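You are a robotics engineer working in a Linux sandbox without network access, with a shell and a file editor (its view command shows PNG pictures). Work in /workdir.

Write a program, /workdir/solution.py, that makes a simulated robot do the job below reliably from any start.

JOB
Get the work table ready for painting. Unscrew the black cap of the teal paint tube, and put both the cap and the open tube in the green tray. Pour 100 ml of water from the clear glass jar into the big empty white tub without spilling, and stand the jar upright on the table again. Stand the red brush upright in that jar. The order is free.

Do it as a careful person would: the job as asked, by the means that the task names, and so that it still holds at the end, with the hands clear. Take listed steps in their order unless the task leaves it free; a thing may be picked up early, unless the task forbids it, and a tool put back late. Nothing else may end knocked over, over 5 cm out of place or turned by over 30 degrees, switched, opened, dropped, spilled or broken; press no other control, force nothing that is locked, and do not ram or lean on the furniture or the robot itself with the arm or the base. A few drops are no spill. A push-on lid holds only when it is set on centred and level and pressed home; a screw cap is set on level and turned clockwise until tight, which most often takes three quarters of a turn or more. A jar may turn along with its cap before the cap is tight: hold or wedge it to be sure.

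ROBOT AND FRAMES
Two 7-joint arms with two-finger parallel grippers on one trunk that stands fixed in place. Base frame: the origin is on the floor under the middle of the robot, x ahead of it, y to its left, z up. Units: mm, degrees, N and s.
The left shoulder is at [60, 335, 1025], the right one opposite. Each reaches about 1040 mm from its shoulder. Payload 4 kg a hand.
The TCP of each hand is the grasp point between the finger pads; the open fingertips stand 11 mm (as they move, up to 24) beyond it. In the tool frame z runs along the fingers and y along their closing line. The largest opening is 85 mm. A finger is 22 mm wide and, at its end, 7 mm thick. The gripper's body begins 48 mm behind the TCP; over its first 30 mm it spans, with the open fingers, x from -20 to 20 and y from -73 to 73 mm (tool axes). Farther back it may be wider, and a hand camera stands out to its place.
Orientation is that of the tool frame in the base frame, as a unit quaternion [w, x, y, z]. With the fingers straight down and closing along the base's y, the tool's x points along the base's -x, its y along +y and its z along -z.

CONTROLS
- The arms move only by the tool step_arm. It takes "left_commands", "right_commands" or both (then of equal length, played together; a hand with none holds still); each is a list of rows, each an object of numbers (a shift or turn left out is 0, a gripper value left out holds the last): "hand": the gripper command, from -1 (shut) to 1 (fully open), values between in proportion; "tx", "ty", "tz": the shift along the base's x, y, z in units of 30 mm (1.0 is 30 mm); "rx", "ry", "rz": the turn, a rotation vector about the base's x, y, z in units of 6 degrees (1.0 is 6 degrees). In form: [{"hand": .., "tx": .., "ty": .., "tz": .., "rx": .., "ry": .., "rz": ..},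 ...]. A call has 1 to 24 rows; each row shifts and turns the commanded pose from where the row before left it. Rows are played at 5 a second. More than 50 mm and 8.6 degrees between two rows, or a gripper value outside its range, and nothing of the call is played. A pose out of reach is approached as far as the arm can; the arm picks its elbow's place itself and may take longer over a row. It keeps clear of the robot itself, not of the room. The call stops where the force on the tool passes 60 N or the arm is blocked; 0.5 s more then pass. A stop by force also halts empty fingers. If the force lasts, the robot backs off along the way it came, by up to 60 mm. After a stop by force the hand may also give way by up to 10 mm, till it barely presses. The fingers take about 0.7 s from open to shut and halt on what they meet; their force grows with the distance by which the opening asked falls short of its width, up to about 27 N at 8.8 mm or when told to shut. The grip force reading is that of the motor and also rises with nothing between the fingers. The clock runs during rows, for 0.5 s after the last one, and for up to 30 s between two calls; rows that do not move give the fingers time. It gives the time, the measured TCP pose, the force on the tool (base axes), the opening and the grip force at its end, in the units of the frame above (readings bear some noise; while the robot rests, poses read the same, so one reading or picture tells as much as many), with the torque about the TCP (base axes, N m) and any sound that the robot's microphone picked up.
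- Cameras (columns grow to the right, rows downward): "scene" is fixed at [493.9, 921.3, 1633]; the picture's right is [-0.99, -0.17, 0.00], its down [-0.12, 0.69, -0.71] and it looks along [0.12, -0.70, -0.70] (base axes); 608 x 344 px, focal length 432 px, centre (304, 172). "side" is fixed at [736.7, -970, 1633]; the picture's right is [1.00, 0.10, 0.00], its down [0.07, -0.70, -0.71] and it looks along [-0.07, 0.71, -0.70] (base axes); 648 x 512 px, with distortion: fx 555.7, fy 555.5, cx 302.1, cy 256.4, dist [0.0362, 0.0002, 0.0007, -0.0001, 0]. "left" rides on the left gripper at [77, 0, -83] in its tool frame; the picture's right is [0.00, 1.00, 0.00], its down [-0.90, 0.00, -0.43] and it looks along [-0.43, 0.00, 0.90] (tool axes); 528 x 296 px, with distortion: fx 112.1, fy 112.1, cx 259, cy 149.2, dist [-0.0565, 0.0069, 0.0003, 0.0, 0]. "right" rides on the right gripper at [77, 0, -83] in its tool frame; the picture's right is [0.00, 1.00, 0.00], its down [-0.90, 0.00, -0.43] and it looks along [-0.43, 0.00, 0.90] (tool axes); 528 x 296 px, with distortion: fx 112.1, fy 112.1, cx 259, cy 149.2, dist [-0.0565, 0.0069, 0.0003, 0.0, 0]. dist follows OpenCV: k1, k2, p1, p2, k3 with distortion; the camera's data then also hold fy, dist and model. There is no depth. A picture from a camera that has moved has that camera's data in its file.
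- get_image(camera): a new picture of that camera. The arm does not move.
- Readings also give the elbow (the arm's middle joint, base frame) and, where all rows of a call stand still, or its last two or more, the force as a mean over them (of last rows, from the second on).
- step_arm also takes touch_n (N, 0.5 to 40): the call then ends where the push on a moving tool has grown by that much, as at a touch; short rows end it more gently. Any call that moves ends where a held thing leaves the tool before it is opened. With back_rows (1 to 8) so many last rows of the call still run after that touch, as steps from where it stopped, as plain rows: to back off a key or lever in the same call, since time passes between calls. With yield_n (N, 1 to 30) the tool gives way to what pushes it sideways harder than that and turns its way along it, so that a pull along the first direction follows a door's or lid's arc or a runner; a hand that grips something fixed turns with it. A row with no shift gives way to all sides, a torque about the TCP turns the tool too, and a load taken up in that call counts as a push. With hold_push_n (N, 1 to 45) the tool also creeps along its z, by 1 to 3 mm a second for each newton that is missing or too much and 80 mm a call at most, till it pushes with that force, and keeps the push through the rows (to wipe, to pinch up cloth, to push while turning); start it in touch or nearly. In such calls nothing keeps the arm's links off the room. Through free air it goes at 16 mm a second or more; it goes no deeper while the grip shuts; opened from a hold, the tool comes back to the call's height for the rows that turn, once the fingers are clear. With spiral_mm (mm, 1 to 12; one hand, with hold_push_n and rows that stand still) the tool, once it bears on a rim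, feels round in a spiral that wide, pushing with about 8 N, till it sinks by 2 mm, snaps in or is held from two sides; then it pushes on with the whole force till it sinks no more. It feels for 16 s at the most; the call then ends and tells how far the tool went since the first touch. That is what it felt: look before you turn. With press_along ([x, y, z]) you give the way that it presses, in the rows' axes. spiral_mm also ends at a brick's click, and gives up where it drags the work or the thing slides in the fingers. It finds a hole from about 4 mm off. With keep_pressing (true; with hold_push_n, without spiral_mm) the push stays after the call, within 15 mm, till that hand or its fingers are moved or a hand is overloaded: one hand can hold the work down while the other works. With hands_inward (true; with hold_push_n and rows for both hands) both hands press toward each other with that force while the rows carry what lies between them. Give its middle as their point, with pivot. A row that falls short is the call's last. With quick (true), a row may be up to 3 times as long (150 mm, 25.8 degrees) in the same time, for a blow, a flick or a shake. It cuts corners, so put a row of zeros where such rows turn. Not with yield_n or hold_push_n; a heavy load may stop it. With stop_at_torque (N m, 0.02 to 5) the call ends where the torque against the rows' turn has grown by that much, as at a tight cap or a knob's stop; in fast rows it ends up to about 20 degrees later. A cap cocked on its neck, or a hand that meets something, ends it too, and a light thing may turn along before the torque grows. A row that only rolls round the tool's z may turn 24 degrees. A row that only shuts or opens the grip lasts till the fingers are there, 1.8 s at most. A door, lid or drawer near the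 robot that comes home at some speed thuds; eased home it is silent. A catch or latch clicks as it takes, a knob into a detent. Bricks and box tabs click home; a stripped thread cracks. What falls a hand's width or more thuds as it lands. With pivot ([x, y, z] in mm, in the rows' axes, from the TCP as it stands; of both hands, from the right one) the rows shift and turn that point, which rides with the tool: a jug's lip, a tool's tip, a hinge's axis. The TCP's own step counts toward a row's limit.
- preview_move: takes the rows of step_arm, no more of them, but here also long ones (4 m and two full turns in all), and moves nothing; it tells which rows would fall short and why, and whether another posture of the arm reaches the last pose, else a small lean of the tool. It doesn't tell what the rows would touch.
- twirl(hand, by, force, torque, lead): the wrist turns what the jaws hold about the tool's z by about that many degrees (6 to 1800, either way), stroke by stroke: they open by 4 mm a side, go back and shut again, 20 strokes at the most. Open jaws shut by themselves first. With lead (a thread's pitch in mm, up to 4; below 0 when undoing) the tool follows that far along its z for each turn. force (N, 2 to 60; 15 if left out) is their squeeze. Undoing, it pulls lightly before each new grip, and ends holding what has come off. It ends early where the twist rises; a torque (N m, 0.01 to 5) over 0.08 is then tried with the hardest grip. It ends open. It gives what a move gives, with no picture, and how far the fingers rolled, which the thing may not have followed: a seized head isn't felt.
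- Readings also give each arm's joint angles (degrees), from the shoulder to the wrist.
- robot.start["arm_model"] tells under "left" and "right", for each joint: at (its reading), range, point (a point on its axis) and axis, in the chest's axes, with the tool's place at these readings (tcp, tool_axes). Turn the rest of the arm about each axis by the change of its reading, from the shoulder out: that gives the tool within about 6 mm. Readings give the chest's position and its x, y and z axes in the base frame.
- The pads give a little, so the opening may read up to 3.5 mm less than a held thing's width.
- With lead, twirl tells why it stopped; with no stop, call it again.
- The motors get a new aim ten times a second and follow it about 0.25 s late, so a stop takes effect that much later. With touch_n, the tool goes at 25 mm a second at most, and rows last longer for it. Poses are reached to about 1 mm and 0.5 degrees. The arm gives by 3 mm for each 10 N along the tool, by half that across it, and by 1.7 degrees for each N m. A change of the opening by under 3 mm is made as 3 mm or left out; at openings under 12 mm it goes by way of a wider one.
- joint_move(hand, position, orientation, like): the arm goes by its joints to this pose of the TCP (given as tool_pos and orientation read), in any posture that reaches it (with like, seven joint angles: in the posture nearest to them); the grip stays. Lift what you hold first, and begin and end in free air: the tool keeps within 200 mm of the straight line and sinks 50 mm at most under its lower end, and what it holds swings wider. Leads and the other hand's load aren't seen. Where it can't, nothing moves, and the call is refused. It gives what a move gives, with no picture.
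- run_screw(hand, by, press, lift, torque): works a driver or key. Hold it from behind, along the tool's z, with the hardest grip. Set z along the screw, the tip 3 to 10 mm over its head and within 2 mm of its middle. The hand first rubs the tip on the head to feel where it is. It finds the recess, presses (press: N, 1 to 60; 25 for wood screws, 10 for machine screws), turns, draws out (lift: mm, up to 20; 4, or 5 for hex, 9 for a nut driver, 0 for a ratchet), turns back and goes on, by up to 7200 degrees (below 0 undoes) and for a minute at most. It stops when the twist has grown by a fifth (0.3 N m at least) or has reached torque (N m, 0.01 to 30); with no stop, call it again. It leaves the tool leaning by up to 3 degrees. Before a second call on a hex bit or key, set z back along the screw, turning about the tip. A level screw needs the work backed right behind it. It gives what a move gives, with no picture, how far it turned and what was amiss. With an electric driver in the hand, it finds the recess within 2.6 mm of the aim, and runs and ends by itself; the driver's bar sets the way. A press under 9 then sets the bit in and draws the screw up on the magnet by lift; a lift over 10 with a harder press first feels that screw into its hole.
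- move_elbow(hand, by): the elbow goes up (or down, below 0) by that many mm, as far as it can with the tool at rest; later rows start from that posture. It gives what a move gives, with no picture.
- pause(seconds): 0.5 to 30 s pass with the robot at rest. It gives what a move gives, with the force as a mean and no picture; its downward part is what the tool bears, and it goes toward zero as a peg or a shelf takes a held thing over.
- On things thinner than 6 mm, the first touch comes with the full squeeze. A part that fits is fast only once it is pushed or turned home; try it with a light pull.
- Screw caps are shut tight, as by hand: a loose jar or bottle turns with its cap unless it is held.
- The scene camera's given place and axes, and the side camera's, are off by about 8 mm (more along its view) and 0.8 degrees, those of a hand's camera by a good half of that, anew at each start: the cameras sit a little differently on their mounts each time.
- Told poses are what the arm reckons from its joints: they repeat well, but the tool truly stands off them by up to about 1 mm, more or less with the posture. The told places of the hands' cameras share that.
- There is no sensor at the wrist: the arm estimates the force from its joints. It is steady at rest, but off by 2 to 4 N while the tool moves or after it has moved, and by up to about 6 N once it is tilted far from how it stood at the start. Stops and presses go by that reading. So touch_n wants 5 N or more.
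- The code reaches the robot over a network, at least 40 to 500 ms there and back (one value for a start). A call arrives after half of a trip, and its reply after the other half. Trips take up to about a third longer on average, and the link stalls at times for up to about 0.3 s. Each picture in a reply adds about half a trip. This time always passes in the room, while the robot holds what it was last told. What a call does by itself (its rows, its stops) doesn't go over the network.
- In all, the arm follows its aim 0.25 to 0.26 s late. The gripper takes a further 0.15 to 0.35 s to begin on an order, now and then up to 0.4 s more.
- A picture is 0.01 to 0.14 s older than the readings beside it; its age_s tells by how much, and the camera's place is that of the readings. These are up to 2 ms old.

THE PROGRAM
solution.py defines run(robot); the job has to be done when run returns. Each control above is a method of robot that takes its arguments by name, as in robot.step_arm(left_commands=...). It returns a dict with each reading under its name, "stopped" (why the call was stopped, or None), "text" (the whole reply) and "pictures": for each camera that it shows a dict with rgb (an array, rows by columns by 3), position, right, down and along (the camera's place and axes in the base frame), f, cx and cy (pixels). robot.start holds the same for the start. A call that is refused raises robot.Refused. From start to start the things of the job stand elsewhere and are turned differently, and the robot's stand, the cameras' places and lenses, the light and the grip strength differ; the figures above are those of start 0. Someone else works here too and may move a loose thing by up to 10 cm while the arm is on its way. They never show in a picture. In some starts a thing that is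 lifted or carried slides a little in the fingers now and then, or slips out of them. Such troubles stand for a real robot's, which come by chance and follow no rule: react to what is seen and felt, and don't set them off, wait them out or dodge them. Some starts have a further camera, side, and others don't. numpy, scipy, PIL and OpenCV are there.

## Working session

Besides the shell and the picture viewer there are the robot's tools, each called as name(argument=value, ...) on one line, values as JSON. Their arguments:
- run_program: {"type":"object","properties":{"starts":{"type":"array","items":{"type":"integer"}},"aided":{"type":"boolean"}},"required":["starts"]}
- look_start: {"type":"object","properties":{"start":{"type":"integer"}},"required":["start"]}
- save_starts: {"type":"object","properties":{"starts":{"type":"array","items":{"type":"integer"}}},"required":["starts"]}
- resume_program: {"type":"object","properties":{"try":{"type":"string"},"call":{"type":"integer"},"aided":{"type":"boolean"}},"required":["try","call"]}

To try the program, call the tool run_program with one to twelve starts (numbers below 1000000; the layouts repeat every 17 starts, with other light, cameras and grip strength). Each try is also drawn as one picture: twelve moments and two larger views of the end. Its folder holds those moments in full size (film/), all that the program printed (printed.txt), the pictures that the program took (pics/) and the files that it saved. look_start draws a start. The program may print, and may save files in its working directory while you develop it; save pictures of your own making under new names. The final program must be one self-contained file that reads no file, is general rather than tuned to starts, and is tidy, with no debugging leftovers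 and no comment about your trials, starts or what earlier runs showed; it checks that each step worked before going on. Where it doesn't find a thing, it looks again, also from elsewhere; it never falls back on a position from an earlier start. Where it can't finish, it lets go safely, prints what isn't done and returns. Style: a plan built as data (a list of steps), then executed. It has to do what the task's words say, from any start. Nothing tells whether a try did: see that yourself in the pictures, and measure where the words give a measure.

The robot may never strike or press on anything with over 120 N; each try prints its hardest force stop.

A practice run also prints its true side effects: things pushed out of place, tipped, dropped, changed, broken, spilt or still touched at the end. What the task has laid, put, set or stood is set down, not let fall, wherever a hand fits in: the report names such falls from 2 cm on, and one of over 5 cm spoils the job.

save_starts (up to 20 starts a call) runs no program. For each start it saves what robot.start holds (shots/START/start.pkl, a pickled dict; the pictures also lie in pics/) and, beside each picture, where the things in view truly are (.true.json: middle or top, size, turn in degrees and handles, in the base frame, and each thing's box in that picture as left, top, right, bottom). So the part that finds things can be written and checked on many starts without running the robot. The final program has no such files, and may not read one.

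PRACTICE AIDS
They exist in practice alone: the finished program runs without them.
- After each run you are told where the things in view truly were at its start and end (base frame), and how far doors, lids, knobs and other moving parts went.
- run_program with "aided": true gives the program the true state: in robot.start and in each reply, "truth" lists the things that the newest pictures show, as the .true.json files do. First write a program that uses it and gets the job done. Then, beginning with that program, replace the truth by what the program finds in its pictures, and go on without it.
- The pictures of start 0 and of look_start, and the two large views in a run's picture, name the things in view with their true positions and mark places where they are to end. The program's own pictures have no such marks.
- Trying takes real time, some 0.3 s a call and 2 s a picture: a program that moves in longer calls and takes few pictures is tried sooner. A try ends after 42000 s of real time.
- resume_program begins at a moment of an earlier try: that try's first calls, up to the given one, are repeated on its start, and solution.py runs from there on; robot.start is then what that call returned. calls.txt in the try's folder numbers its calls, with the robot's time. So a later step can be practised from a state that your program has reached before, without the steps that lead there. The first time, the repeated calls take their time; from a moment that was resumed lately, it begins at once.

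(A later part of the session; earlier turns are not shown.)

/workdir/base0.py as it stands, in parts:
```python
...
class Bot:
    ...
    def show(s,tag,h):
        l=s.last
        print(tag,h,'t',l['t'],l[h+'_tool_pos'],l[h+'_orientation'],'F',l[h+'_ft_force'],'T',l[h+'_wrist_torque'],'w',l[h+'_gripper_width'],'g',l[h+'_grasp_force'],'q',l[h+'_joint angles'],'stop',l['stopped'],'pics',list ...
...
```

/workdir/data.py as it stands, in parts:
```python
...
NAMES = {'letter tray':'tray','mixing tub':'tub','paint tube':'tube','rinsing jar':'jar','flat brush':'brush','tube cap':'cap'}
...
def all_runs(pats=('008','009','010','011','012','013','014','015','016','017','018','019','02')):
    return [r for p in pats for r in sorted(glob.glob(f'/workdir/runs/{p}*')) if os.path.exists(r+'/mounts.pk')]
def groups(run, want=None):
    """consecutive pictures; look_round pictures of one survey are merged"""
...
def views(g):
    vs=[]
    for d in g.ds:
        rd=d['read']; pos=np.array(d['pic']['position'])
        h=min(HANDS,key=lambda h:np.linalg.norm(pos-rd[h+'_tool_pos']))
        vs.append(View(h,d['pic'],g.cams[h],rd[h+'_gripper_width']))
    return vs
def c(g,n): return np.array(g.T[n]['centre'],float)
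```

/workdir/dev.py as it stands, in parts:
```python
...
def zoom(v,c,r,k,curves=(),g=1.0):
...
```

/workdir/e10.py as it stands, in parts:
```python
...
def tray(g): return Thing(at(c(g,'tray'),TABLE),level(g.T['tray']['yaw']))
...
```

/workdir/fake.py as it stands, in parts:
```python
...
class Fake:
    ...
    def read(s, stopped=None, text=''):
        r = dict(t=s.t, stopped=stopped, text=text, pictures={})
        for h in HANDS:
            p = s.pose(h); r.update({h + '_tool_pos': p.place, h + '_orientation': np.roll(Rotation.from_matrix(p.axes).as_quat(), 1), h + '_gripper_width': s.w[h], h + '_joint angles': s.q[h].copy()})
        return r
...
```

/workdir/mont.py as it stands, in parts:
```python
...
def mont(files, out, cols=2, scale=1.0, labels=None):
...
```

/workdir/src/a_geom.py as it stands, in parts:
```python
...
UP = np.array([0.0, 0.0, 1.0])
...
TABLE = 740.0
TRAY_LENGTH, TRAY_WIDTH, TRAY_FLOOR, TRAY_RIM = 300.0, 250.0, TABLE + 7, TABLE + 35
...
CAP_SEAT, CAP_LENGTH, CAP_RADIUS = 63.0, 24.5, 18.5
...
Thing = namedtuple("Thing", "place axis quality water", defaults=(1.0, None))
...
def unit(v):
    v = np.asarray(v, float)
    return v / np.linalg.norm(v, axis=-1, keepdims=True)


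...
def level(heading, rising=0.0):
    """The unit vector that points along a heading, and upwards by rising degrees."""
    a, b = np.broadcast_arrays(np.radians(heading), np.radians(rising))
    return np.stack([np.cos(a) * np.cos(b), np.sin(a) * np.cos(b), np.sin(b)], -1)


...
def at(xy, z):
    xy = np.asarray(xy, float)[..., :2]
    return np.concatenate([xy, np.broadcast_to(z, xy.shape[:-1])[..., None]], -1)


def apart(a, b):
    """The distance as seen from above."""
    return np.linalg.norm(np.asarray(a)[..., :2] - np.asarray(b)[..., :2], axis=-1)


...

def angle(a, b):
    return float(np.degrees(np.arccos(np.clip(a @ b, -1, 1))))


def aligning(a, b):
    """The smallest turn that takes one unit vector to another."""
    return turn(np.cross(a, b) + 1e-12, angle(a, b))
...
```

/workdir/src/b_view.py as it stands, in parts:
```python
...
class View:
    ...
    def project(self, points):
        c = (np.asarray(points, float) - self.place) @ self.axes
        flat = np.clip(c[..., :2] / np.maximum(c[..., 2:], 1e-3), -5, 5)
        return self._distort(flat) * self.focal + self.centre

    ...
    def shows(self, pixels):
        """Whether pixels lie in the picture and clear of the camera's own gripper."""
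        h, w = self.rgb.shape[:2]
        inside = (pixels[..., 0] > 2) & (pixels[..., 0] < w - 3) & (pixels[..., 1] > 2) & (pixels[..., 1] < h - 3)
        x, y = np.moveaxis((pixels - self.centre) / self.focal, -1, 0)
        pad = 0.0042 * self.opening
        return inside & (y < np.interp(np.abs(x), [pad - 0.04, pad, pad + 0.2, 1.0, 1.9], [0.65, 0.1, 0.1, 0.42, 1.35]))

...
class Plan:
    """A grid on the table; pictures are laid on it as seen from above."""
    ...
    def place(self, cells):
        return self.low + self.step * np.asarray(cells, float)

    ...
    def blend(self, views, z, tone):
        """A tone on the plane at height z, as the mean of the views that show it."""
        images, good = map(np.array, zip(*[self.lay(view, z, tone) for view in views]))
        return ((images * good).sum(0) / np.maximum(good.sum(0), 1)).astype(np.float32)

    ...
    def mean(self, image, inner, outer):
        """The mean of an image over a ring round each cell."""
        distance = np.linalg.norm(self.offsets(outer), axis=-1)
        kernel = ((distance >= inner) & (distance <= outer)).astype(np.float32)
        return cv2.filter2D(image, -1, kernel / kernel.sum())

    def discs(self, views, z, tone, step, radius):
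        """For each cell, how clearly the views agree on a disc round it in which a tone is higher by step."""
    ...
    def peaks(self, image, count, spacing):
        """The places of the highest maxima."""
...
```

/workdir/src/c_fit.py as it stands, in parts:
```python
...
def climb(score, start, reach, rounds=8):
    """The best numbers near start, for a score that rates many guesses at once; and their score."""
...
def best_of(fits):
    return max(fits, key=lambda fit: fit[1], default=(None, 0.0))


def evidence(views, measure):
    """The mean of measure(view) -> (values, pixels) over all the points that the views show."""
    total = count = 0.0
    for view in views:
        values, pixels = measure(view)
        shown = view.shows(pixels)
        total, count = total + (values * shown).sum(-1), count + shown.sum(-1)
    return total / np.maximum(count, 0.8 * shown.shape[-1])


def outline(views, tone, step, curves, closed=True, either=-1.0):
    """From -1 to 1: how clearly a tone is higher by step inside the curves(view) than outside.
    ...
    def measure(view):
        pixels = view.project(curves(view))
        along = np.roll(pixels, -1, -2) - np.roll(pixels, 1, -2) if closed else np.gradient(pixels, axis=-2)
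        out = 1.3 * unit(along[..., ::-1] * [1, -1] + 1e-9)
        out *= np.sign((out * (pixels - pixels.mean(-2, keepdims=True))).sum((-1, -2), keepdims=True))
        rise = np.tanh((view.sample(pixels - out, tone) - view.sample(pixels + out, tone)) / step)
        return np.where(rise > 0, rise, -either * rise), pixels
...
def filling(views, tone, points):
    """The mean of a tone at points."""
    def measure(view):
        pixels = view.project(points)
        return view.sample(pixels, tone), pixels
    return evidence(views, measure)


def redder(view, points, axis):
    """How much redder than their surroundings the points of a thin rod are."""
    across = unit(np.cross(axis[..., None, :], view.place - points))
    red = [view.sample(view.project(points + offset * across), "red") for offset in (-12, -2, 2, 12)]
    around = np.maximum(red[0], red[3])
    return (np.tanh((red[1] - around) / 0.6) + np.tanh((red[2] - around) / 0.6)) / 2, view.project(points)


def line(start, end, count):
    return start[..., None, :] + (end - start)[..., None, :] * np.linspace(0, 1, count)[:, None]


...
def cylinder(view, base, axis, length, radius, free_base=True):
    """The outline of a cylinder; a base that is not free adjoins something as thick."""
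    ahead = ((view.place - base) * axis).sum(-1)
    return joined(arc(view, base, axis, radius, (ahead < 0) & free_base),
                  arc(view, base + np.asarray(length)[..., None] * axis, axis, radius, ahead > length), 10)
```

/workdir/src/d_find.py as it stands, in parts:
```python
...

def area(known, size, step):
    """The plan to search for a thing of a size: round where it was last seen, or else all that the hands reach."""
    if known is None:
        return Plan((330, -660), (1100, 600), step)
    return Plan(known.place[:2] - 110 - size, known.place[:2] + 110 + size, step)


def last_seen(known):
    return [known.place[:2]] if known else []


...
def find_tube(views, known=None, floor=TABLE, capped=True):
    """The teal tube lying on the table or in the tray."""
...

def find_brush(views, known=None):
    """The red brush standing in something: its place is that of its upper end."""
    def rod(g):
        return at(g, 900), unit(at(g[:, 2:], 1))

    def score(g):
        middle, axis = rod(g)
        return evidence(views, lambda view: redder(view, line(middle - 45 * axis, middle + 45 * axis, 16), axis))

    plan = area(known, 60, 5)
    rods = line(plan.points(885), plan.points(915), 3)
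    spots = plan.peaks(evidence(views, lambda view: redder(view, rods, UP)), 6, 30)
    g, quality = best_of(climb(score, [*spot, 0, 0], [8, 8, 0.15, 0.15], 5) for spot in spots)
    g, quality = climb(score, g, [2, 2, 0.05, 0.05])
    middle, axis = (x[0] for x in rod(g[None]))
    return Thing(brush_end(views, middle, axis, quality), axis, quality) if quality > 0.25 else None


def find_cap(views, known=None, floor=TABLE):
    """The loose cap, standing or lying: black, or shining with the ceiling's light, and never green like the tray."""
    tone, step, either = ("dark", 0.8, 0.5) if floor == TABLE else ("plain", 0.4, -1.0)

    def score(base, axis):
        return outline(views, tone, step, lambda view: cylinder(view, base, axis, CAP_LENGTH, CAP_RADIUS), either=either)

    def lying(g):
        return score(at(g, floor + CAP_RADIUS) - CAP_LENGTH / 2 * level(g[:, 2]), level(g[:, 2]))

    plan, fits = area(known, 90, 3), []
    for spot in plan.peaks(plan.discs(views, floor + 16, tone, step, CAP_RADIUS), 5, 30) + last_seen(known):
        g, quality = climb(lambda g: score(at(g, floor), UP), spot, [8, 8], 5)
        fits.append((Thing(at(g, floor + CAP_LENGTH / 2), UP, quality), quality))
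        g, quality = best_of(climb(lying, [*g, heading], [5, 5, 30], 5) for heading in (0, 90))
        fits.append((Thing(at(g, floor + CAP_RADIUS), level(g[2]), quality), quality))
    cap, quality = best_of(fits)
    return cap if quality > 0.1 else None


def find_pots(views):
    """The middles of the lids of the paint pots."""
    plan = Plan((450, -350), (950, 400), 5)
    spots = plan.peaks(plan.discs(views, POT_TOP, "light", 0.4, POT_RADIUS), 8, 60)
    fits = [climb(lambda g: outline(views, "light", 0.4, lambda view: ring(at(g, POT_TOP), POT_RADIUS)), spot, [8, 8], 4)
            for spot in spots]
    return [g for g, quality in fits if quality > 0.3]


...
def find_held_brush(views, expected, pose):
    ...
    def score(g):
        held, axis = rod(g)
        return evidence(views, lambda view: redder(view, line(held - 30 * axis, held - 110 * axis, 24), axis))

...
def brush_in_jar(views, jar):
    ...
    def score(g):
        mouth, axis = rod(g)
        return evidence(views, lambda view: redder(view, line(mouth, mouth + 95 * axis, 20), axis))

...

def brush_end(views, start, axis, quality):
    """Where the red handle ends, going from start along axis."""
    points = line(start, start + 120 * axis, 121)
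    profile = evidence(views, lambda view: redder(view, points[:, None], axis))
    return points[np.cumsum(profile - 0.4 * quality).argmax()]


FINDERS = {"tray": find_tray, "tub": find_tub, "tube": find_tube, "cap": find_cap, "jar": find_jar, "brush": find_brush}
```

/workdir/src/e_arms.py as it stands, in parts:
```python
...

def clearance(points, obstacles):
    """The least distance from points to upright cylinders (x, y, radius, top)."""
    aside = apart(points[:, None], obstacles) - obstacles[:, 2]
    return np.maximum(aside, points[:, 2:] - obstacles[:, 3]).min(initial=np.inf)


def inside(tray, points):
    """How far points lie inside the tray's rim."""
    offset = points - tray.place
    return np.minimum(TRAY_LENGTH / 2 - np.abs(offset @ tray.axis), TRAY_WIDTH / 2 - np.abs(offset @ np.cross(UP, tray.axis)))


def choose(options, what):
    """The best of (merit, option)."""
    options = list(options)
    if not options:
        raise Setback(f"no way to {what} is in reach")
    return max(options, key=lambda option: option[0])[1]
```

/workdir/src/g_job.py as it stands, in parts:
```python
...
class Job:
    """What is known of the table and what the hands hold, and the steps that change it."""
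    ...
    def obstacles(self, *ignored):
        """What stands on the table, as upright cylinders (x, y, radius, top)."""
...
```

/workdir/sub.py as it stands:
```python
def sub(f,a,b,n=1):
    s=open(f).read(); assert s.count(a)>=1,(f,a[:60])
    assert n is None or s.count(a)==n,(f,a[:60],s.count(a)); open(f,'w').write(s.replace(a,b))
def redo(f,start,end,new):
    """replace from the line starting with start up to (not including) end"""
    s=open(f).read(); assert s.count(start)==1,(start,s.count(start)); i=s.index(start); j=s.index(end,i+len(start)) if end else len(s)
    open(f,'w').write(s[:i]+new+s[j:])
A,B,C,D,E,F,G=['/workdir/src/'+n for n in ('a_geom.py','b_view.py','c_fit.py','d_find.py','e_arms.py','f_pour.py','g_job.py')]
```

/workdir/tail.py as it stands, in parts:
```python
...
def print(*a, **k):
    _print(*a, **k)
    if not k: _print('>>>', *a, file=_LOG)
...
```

View /workdir/v/a.png

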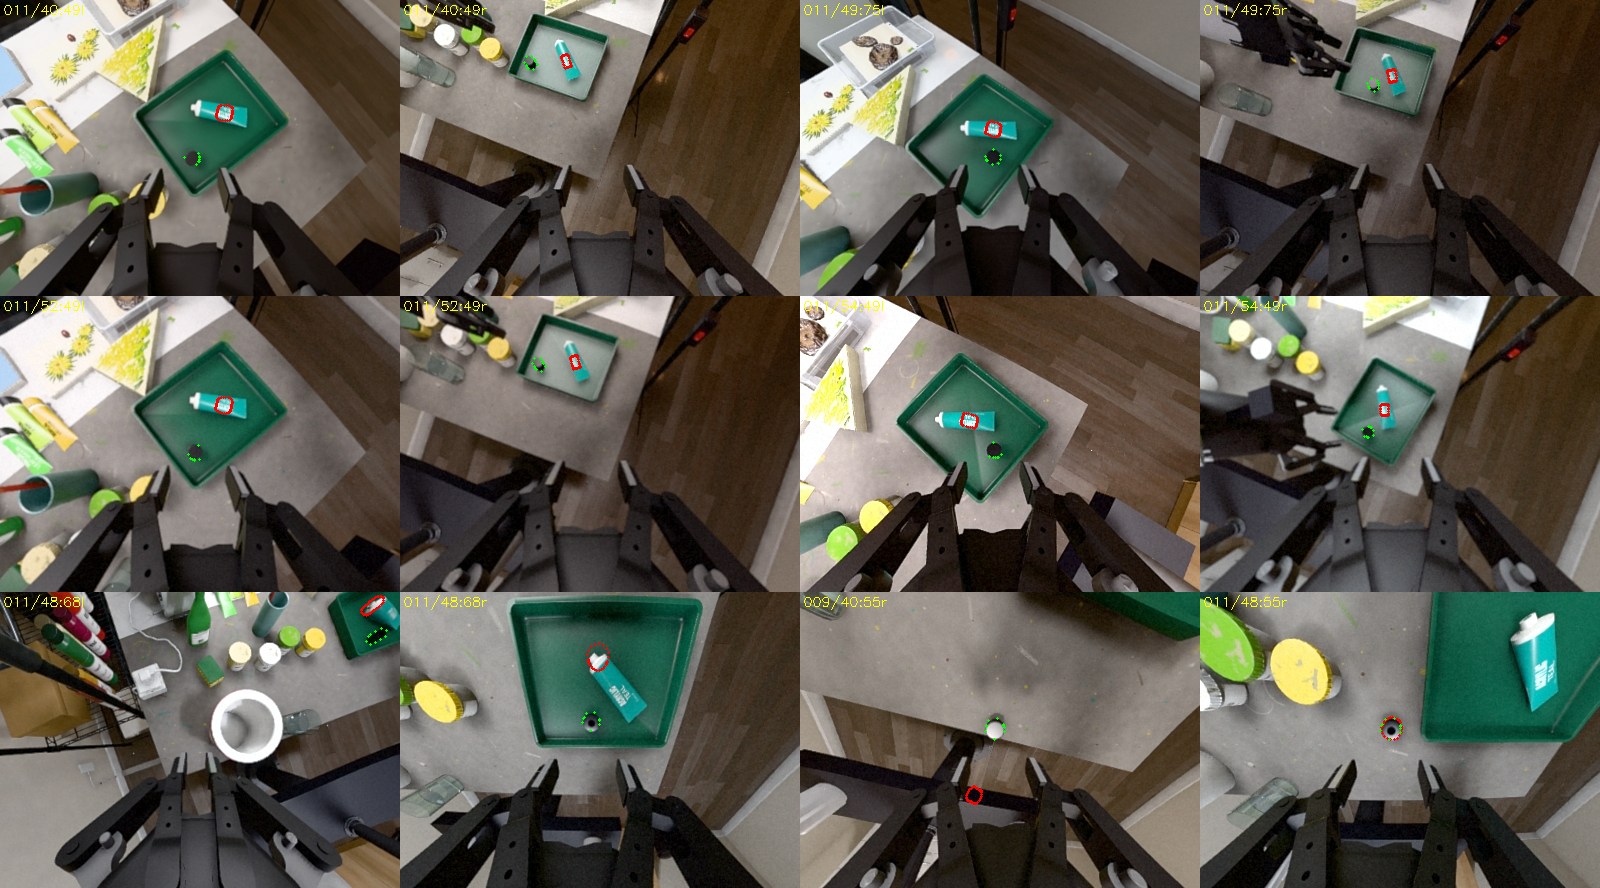

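```bash
cd /workdir && python3 - <<'EOF'
from sub import *
redo(D,'def find_cap(','def find_pots','''def cap_fits(views, spot, floor):
    """The cap standing, and lying on its side, as they fit best near a spot."""
    tone, step, either = CAP_LOOKS[floor]

    def score(base, axis):
        return outline(views, tone, step, lambda view: cylinder(view, base, axis, CAP_LENGTH, CAP_RADIUS), either=either)

    def lying(g):
        return score(at(g, floor + CAP_RADIUS) - CAP_LENGTH / 2 * level(g[:, 2]), level(g[:, 2]))

    g, quality = climb(lambda g: score(at(g, floor), UP), spot, [10, 10], 5)
    yield Thing(at(g, floor + CAP_LENGTH / 2), UP, quality), quality
    g, quality = best_of(climb(lying, [*g, heading], [5, 5, 30], 5) for heading in (0, 90))
    yield Thing(at(g, floor + CAP_RADIUS), level(g[2]), quality), quality - 0.04


def find_cap(views, known, tray, obstacles):
    """The loose cap, on the table or in the tray and clear of what else stands there."""
    plan, fits = area(None, 0, 4), []
    for floor, (tone, step, _) in CAP_LOOKS.items():
        for spot in last_seen(known) or plan.peaks(plan.discs(views, floor + 16, tone, step, CAP_RADIUS), 12, 30):
            if floor_under(tray, spot) == floor and clearance(at(spot, floor)[None], obstacles) > 3:
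                fits += cap_fits(views, spot, floor)
    cap, quality = best_of(fits)
    return cap if quality > 0.1 else None


''')
sub(D,'def area(','''# The cap is black, or shines with the ceiling's light, but is never green: its tone, step and share on each floor.
CAP_LOOKS = {TABLE: ("dark", 0.8, 0.5), TRAY_FLOOR: ("plain", 0.4, -1.0)}


def area(''')
s=open(E).read(); i=s.index('def clearance('); j=s.index('def choose(')
blk=s[i:j]; open(E,'w').write(s[:i]+s[j:])
blk=blk.replace('offset = points - tray.place','offset = at(points, TABLE) - tray.place')
open(A,'a').write('\n\n'+blk+'''def floor_under(tray, place):
    return TRAY_FLOOR if tray and inside(tray, place) > 0 else TABLE
''')
sub(A,'\n\n\n\n\ndef angle','\n\n\ndef angle')
EOF
cat > e12.py <<'EOF'
from data import *
from multiprocessing import Pool
pats=sys.argv[1].split(',')
def one(r):
    out=[]; gs=groups(r,['look_round']); pots=find_pots(views(gs[0])[:8]); seen=set()
    for g in gs[1:]:
        held={l[0] for l in g.loads.values()}; vs=views(g)
        key=str([np.round(c(g,n)/20) for n in NAMES.values()])
        if key in seen: continue
        seen.add(key)
        job=Job.__new__(Job); job.things={}; job.loads={}; job.pots=pots
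        capped=apart(c(g,'cap'),c(g,'tube'))<80 and abs(g.T['cap']['tilt']-85)<3
        o=g.tag.ljust(11)+'%dv '%len(vs); t0=time.process_time()
        for n in ('tray','tub','tube','jar','brush','cap'):
            if n in held or n=='cap' and capped: o+='| %-16s'%n; continue
            if n=='tube':
                th=find_tube(vs,None,TABLE,capped)
                if th and floor_under(job.things.get('tray'),th.place)>TABLE: th=find_tube(vs,th,TRAY_FLOOR,capped)
            elif n=='cap': th=find_cap(vs,None,job.things.get('tray'),job.obstacles('tray'))
            else: th=FINDERS[n](vs)
            if th is None: o+='| %-5s NONE t%-4d'%(n,g.T[n]['tilt']); continue
            job.things[n]=th; e=apart(th.place-(108*th.axis if n=='brush' else 0),c(g,n))
            o+='| %-5s%4.0f%s q%.2f'%(n,e,'!' if e>10 else ' ',th.quality)
            if n=='cap': o+=' %s%d'%('S' if th.axis[2]>.5 else 'L',g.T[n]['tilt'])+(' tray' if th.place[2]-12.25-TABLE>6.9 else '')
        out.append(o+' %.1fs'%(time.process_time()-t0))
    return ['%s pots %d'%(gs[0].tag,len(pots))]*(len(pots)!=4)+out
with Pool(2) as p:
    for os_ in p.imap(one,all_runs(pats)):
        for o in os_: print(o)
EOF
OMP_NUM_THREADS=1 python3 e12.py 009,011
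```

```text
009/40:38  6v | tray    2  q0.99| tub     2  q0.62| tube            | jar     2  q0.51| brush 715! q0.70| cap     2  q0.67 S0 2.9s
009/40:67  6v | tray    2  q1.00| tub     2  q0.64| tube    1  q0.81| jar     2  q0.52| brush   3  q0.62| cap     2  q0.71 S0 3.2s
009/40:151 3v | tray    6  q1.24| tub   NONE t0   | tube    3  q0.81| jar             | brush   2  q0.57| cap     2  q0.83 S0 1.3s
009/40:166 3v | tray    7  q1.23| tub   496! q0.31| tube    3  q0.81| jar             | brush   5  q0.56| cap     2  q0.83 S0 1.2s
009/40:208 3v | tray   27! q0.47| tub   NONE t0   | tube    2  q0.86| jar  27593! q0.22| brush           | cap   119! q0.65 L0 1.5s
009/40:221 3v | tray   34! q0.53| tub   NONE t0   | tube    2  q0.86| jar  28108! q0.30| brush           | cap    80! q0.64 L0 1.6s
009/41:58  6v | tray    2  q1.17| tub     1  q0.58| tube    3  q0.71| jar     3  q0.58| brush   1  q0.69| cap   856! q0.69 S0 3.2s
009/41:115 3v | tray    2  q1.30| tub     3  q0.51| tube    3  q0.76| jar     3  q0.56| brush           | cap   841! q0.80 L0 1.6s
009/42:40  6v | tray    2  q1.08| tub     4  q0.61| tube            | jar     1  q0.54| brush   2  q0.62| cap              1.9s
009/42:73  6v | tray    2  q1.09| tub     4  q0.74| tube    3  q0.83| jar     1  q0.53| brush   1  q0.61| cap     3  q0.67 S0 tray 2.9s
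009/42:119 6v | tray    3  q1.08| tub     4  q0.75| tube    3  q0.84| jar     1  q0.52| brush   1  q0.61| cap     3  q0.68 S0 tray 3.0s
009/43:57  6v | tray    5  q1.20| tub     0  q0.65| tube    4  q0.74| jar     1  q0.52| brush   7  q0.62| cap     1  q0.82 S0 tray 3.2s
009/43:108 3v | tray    5  q1.21| tub     3  q0.50| tube    4  q0.74| jar     7  q0.51| brush           | cap     1  q0.77 S0 tray 1.5s
009/43:132 3v | tray    5  q1.21| tub     2  q0.59| tube    4  q0.74| jar     7  q0.51| brush           | cap     1  q0.75 S0 tray 1.5s
009/44:69  6v | tray    5  q1.17| tub     2  q0.58| tube    2  q0.81| jar     1  q0.54| brush 721! q0.64| cap     3  q0.86 S0 tray 3.3s
009/45:87  6v | tray    5  q1.28| tub     1  q0.70| tube    5  q0.75| jar     1  q0.56| brush   1  q0.73| cap     3  q0.90 S0 tray 3.3s
009/45:223 3v | tray    4  q1.40| tub     1  q0.63| tube    3  q0.86| jar     2  q0.57| brush           | cap     1  q0.90 S0 tray 1.5s
009/46:69  6v | tray    4  q1.22| tub     3  q0.69| tube    3  q0.74| jar     1  q0.55| brush   2  q0.71| cap     1  q0.85 S0 tray 3.4s
009/46:215 3v | tray    3  q1.40| tub     4  q0.53| tube    3  q0.82| jar     3  q0.56| brush           | cap     3  q0.86 S0 tray 1.5s
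009/47:30  6v | tray    1  q1.23| tub     1  q0.66| tube    1  q0.76| jar     1  q0.57| brush   1  q0.73| cap              2.1s
011/40:95  6v | tray    2  q1.00| tub     2  q0.65| tube    2  q0.82| jar     1  q0.38| brush   3  q0.75| cap     4  q0.60 S0 tray 3.2s
011/48:38  6v | tray    2  q1.13| tub     1  q0.68| tube            | jar     3  q0.58| brush   2  q0.72| cap     1  q0.83 S180 2.9s
011/48:114 6v | tray    2  q1.15| tub     2  q0.70| tube    2  q0.77| jar     2  q0.42| brush   2  q0.80| cap     2  q0.78 S180 tray 3.5s
011/49:45  6v | tray    2  q1.16| tub     0  q0.63| tube    2  q0.83| jar     1  q0.55| brush   1  q0.68| cap              2.5s
011/49:122 6v | tray    1  q1.16| tub     0  q0.65| tube    2  q0.79| jar     2  q0.39| brush   2  q0.83| cap     1  q0.82 S0 tray 3.3s
011/52:87  6v | tray    5  q1.01| tub     3  q0.64| tube    4  q0.78| jar     1  q0.50| brush 623! q0.65| cap     3  q0.64 S0 tray 3.3s
011/53:45  6v | tray    4  q1.24| tub     2  q0.61| tube    4  q0.81| jar     1  q0.51| brush   2  q0.68| cap              2.5s
011/53:121 6v | tray    2  q1.24| tub     2  q0.70| tube    4  q0.79| jar     1  q0.36| brush   1  q0.76| cap     2  q0.75 S0 tray 3.2s
011/54:4 pots 5
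011/54:96  6v | tray    4  q1.27| tub     3  q0.44| tube    4  q0.71| jar     1  q0.41| brush   1  q0.83| cap     5  q0.79 S0 tray 3.3s
011/55:4 pots 5
011/55:45  6v | tray    2  q1.23| tub     3  q0.50| tube    1  q0.85| jar     4  q0.56| brush   2  q0.64| cap              2.3s
011/55:111 6v | tray    3  q1.26| tub     2  q0.60| tube    1  q0.85| jar     3  q0.58| brush   2  q0.66| cap     3  q0.82 S0 tray 3.5s
011/56:96  6v | tray    2  q1.16| tub     3  q0.71| tube    2  q0.78| jar     2  q0.43| brush   3  q0.83| cap     1  q0.83 S0 tray 3.2s
011/58:45  6v | tray    2  q1.15| tub     2  q0.48| tube    2  q0.66| jar     3  q0.58| brush   1  q0.70| cap              2.4s
011/58:122 6v | tray    2  q1.10| tub     2  q0.69| tube    3  q0.63| jar     2  q0.38| brush   1  q0.82| cap     1  q0.73 S0 tray 3.0s
011/59:88  6v | tray    4  q1.04| tub     1  q0.68| tube    2  q0.78| jar     1  q0.51| brush 726! q0.69| cap     2  q0.64 S0 tray 3.1s
011/60:95  6v | tray    4  q1.13| tub     2  q0.63| tube    0  q0.79| jar     0  q0.40| brush   1  q0.82| cap     4  q0.67 S0 tray 3.1s
011/61:95  6v | tray    5  q1.21| tub     2  q0.39| tube    2  q0.74| jar     1  q0.32| brush   1  q0.80| cap     6  q0.73 S0 tray 3.2s
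```

```bash
cd /workdir && cat > e11.py <<'EOF'
from data import *
ims=[];lab=[]
for tag in sys.argv[1:]:
    what,r,n=tag.split(':'); r='/workdir/runs/'+r.replace('/','_start')
    g=[g for g in groups(r) if int(n) in g.ns][0]; vs=views(g); p=c(g,what)
    tray=Thing(at(c(g,'tray'),TABLE),level(g.T['tray']['yaw']))
    th=find_cap(vs,None,tray,np.array([[*c(g,'tube')[:2],60,790]])) if what=='cap' else FINDERS[what](vs)
    print(tag,th.place,th.axis,p,g.T[what]['tilt'])
    for q in (th.place-(60*th.axis if what=='brush' else 0),p):
      for v in vs:
        px=v.project(q)
        ims.append(zoom(v,np.clip(px,0,[527,295]),40,3,[px],0.8)); lab.append(tag[-6:]+v.hand[0]+str(v.shows(px))[0])
mont(ims,'v/a.png',6,1,labels=lab)
EOF
python3 e11.py brush:009/44:69 brush:011/59:88 cap:009/41:58
```

```text
brush:009/44:69 [ 886.47 -598.23  918.89] [-0.32  0.47  0.82] [871.  70. 855.] 8
brush:011/59:88 [ 870.91 -568.18  939.7 ] [-0.3   0.47  0.83] [582.  32. 745.] 91
cap:009/41:58 [640.75 585.47 752.25] [0. 0. 1.] [ 666. -270.  756.] 0
```

View /workdir/v/a.png

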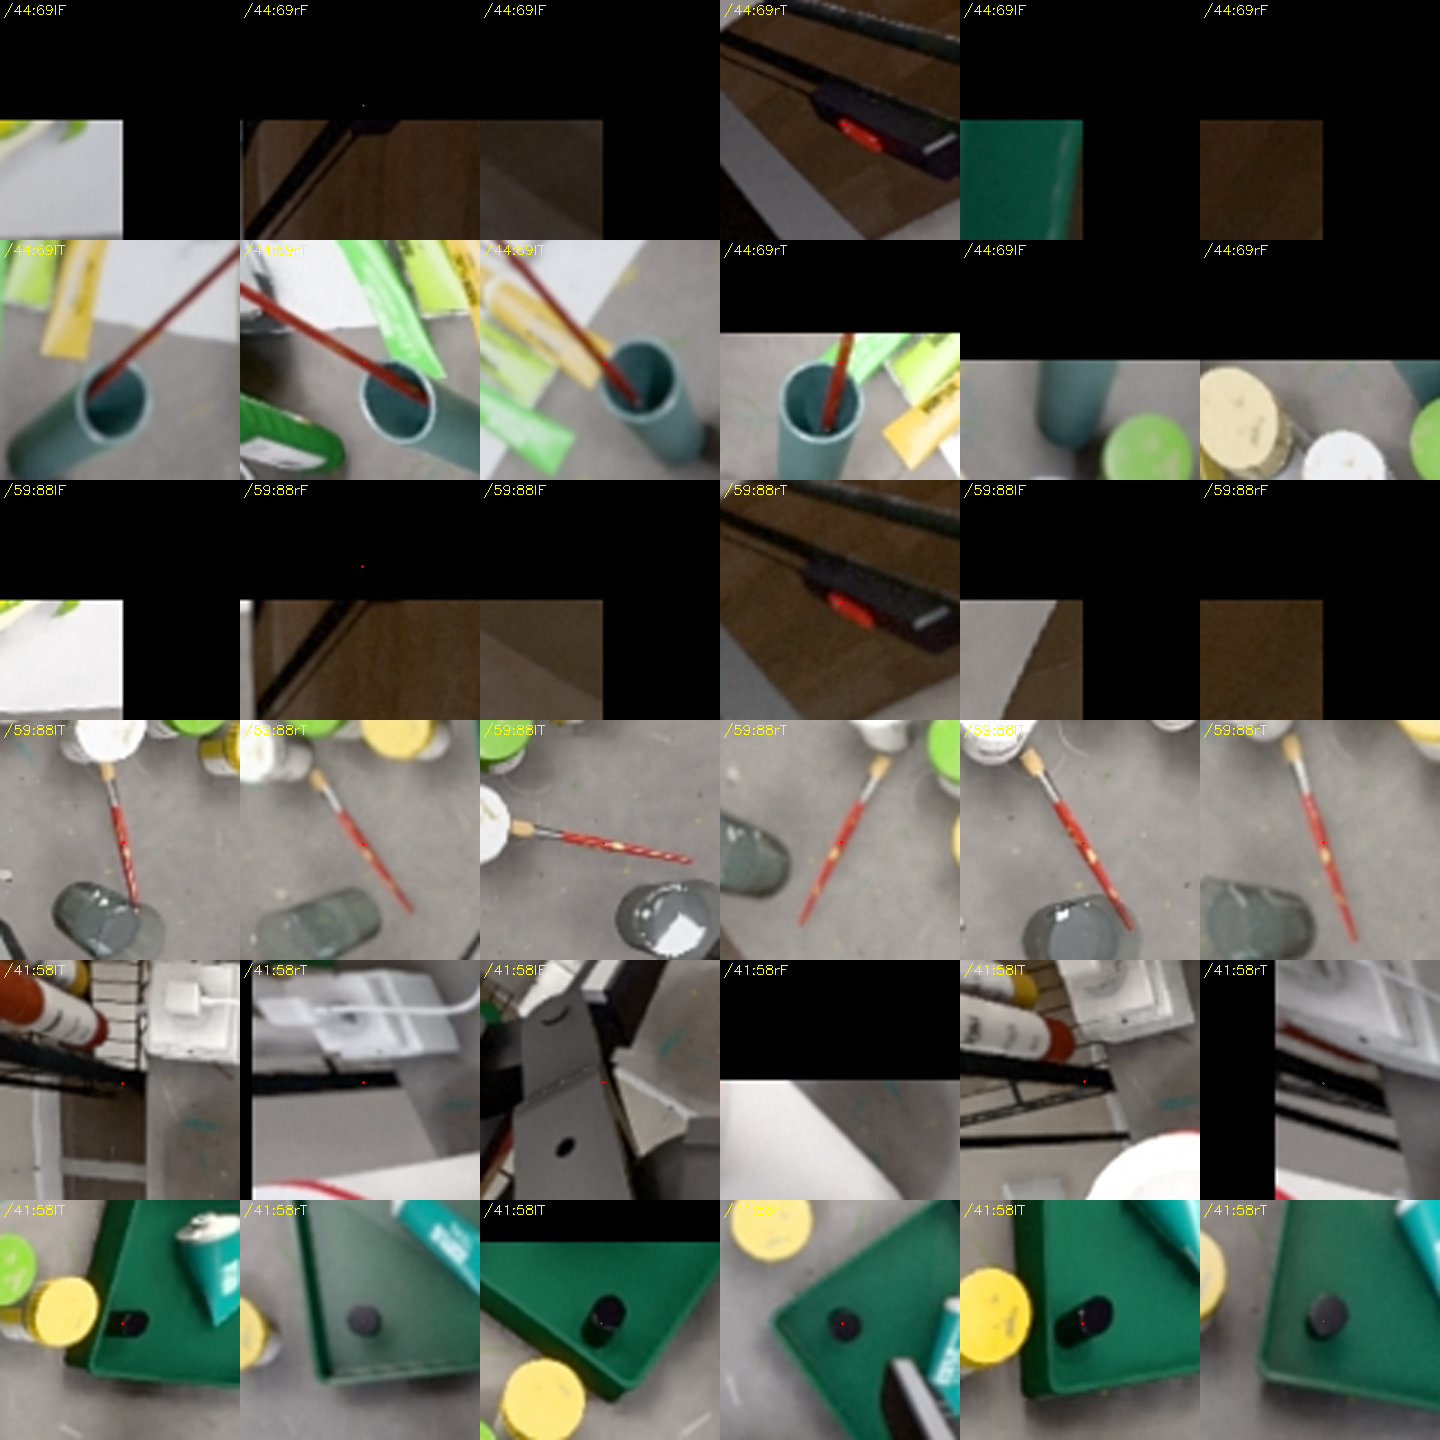

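```bash
cd /workdir && python3 - <<'EOF'
from sub import *
sub(C,'''"""The mean of measure(view) -> (values, pixels) over all the points that the views show."""''','''"""The mean of measure(view) -> (values, pixels) over the points that the views show; less where too few do."""''')
sub(C,'np.maximum(count, 0.8 * shown.shape[-1])','np.maximum(count, max(0.8, len(views) / 3) * shown.shape[-1])')
sub(D,'plan, fits = area(None, 0, 4), []','plan, fits = Plan((370, -600), (980, 480), 4), []')
redo(D,'def find_brush(','def cap_fits','''def rod_score(views, start, end):
    return evidence(views, lambda view: redder(view, line(start, end, 20), unit(end - start)))


def handle_end(views, start, axis, quality):
    """Where the red handle ends, going from start along axis."""
    points = line(start, start + 150 * axis, 151)
    profile = evidence(views, lambda view: redder(view, points[:, None], axis))
    return points[np.cumsum(profile - 0.4 * quality).argmax()]


def standing_brush(views, known):
    def rod(g):
        return at(g, 890), unit(at(g[..., 2:], 1))

    def score(g):
        middle, axis = rod(g)
        return rod_score(views, middle - 40 * axis, middle + 45 * axis)

    plan = area(known, 60, 5)
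    rods = line(plan.points(875), plan.points(905), 3)
    spots = plan.peaks(evidence(views, lambda view: redder(view, rods, UP)), 6, 30)
    g, _ = best_of(climb(score, [*spot, 0, 0], [8, 8, 0.2, 0.2], 5) for spot in spots)
    g, quality = climb(score, g, [2, 2, 0.05, 0.05])
    middle, axis = rod(g)
    return Thing(handle_end(views, middle, axis, quality), axis, quality)


def lying_brush(views, known):
    def score(g):
        return rod_score(views, at(g, TABLE + 5) - 60 * level(g[:, 2]), at(g, TABLE + 5) + 60 * level(g[:, 2]))

    def brightness(start, way):
        return filling(views, "light", line(start + 15 * way, start + 65 * way, 20))

    plan = area(known, 150, 3)
    red = plan.blend(views, TABLE + 5, "red")
    spots = plan.peaks(plan.mean(np.minimum(red - cv2.medianBlur(cv2.medianBlur(red, 5), 5), 0.5), 0, 40), 5, 60)
    g, _ = best_of(climb(score, [*spot, heading], [14, 14, 10], 4) for spot in spots for heading in range(0, 180, 20))
    g, quality = climb(score, g, [2, 2, 2])
    ends = [(handle_end(views, at(g, TABLE + 5), way, quality), way) for way in level(g[2] + np.array([0, 180]))]
    return Thing(*min(ends, key=lambda end: bristles(views, *end)), quality)


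def bristles(views, start, way):
    """How much it looks as if tan bristles followed beyond an end of the handle."""
    return rod_score(views, start + 48 * way, start + 66 * way)


def find_brush(views, known=None):
    """The red brush, standing in something or lying on the table: its place is that of the handle's end."""
    brush = max(standing_brush(views, known), lying_brush(views, known), key=lambda brush: brush.quality)
    return brush if brush.quality > 0.35 else None


''')
sub(D,'''    def brightness(start, way):
        return filling(views, "light", line(start + 15 * way, start + 65 * way, 20))

''','')
redo(D,'def brush_end(','FINDERS =','')
sub(D,'''        return evidence(views, lambda view: redder(view, line(held - 30 * axis, held - 110 * axis, 24), axis))''','''        return rod_score(views, held - 20 * axis, held - 80 * axis)''')
sub(D,'''        return evidence(views, lambda view: redder(view, line(mouth, mouth + 95 * axis, 20), axis))''','''        return rod_score(views, mouth, mouth + 95 * axis)''')
EOF
cat > e13.py <<'EOF'
from data import *
from multiprocessing import Pool
def one(r):
    out=[]; seen=set()
    for g in groups(r,['look_round']):
        if 'brush' in {l[0] for l in g.loads.values()}: continue
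        key=str(np.round(c(g,'brush')/20))+str(len(g.ds))
        if key in seen: continue
        seen.add(key); vs=views(g); o=g.tag.ljust(11)+'%2dv t%2d'%(len(vs),g.T['brush']['tilt'])
        for f in (standing_brush,lying_brush):
            t0=time.process_time(); th=f(vs,None); e=np.linalg.norm(th.place-108*th.axis-c(g,'brush'))
            o+=' | e%4.0f%s q%.2f lean %2.0f %.1fs'%(e,'!' if e>10 else ' ',th.quality,angle(th.axis,UP),time.process_time()-t0)
        if g.T['brush']['tilt']>60: o+=' %.2f %.2f'%(bristles(vs,th.place,th.axis),bristles(vs,handle_end(vs,th.place-70*th.axis,-th.axis,th.quality),-th.axis))+str(np.linalg.norm(th.place-handle_end(vs,th.place-70*th.axis,-th.axis,th.quality)).round())
        out.append(o)
    return out
with Pool(2) as p:
    for os_ in p.imap(one,all_runs(sys.argv[1].split(','))):
        for o in os_: print(o)
EOF
OMP_NUM_THREADS=1 python3 e13.py 009,011
```

```text
009/40:2    8v t 8 | e   3  q0.65 lean  9 0.7s | e 560! q0.32 lean 90 1.8s
009/40:38   6v t 8 | e  48! q0.65 lean 10 0.5s | e 280! q0.34 lean 90 1.3s
009/40:151  3v t 8 | e   6  q0.60 lean 13 0.2s | e 259! q0.58 lean 90 0.7s
009/41:2    8v t 8 | e   2  q0.62 lean  9 0.6s | e 225! q0.22 lean 90 1.7s
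009/41:58   6v t 8 | e   2  q0.71 lean  9 0.5s | e 627! q0.26 lean 90 1.4s
009/42:2    8v t 8 | e   3  q0.63 lean 11 0.7s | e 274! q0.16 lean 90 1.7s
009/42:40   6v t 8 | e  23! q0.64 lean 10 0.5s | e 278! q0.36 lean 90 1.4s
009/43:2    8v t 8 | e   5  q0.52 lean  9 0.7s | e 615! q0.32 lean 90 1.7s
009/43:57   6v t 8 | e  26! q0.62 lean 10 0.5s | e 650! q0.29 lean 90 1.4s
009/44:2    8v t 8 | e   2  q0.56 lean 10 0.7s | e 595! q0.18 lean 90 1.7s
009/44:69   6v t 8 | e  20! q0.58 lean  9 0.5s | e 276! q0.34 lean 90 1.3s
009/45:2    8v t 8 | e   2  q0.69 lean  9 0.7s | e 733! q0.29 lean 90 1.7s
009/45:87   6v t 8 | e   3  q0.75 lean  9 0.5s | e 777! q0.29 lean 90 1.3s
009/46:2    8v t 8 | e   3  q0.67 lean 10 0.7s | e 585! q0.22 lean 90 1.7s
009/46:69   6v t 8 | e  10  q0.73 lean 10 0.4s | e 347! q0.30 lean 90 1.3s
009/47:2   14v t 8 | e   3  q0.71 lean  9 1.1s | e 189! q0.17 lean 90 3.0s
009/47:30   6v t 8 | e  23! q0.75 lean  9 0.5s | e 307! q0.42 lean 90 1.3s
011/40:4    8v t 8 | e   3  q0.66 lean  9 0.7s | e 559! q0.32 lean 90 1.7s
011/40:95   6v t14 | e   3  q0.77 lean 15 0.4s | e 531! q0.28 lean 90 1.3s
011/48:4    8v t 8 | e   4  q0.71 lean 10 0.6s | e 644! q0.31 lean 90 1.7s
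011/48:38   6v t 8 | e  37! q0.74 lean  9 0.5s | e 207! q0.31 lean 90 1.3s
011/48:114  6v t14 | e   3  q0.82 lean 13 0.5s | e 277! q0.23 lean 90 1.3s
011/49:4    8v t 8 | e   2  q0.64 lean 10 0.7s | e 630! q0.33 lean 90 1.7s
011/49:45   6v t 8 | e  20! q0.70 lean  9 0.5s | e 751! q0.27 lean 90 1.3s
011/49:122  6v t10 | e   3  q0.84 lean  9 0.4s | e 659! q0.44 lean 90 1.3s
011/52:4    8v t 8 | e   2  q0.54 lean 10 0.6s | e 566! q0.23 lean 90 1.8s
011/52:87   6v t91 | e 628! q0.41 lean 40 0.5s | e 800! q0.35 lean 90 1.3s -0.21 -0.05110.0
011/53:4    8v t 8 | e   3  q0.61 lean 10 0.6s | e 479! q0.21 lean 90 1.7s
011/53:45   6v t 8 | e  20! q0.70 lean  9 0.5s | e 251! q0.34 lean 90 1.3s
011/53:121  6v t11 | e   3  q0.78 lean 12 0.4s | e 175! q0.27 lean 90 1.3s
011/54:4    8v t 8 | e   2  q0.57 lean 10 0.6s | e 631! q0.21 lean 90 1.7s
011/54:96   6v t10 | e   1  q0.83 lean 11 0.5s | e 901! q0.23 lean 90 1.3s
011/55:4    8v t 8 | e   1  q0.64 lean  9 0.7s | e 556! q0.20 lean 90 1.7s
011/55:45   6v t 8 | e   2  q0.68 lean  9 0.5s | e 705! q0.29 lean 90 1.3s
011/56:4    8v t 8 | e   2  q0.72 lean  9 0.6s | e 505! q0.19 lean 90 1.7s
011/56:96   6v t11 | e   3  q0.85 lean 14 0.5s | e 190! q0.12 lean 90 1.3s
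011/58:4    8v t 8 | e   2  q0.63 lean  9 0.7s | e 375! q0.18 lean 90 1.8s
011/58:45   6v t 8 | e   6  q0.73 lean  9 0.5s | e 779! q0.28 lean 90 1.4s
011/58:122  6v t10 | e   2  q0.83 lean  9 0.5s | e 580! q0.28 lean 90 1.3s
011/59:4    8v t 8 | e   2  q0.56 lean 10 0.7s | e 528! q0.16 lean 90 1.8s
011/59:88   6v t91 | e 760! q0.41 lean 41 0.5s | e   2  q0.68 lean 90 1.3s -0.00 0.07158.0
011/60:4    8v t 8 | e   1  q0.55 lean  9 0.6s | e 585! q0.32 lean 90 1.8s
011/60:95   6v t10 | e   3  q0.82 lean 10 0.5s | e 796! q0.26 lean 90 1.3s
011/61:4    8v t 8 | e   3  q0.61 lean  9 0.7s | e 600! q0.19 lean 90 1.7s
011/61:95   6v t 9 | e   3  q0.81 lean 11 0.4s | e 340! q0.16 lean 90 1.2s
```

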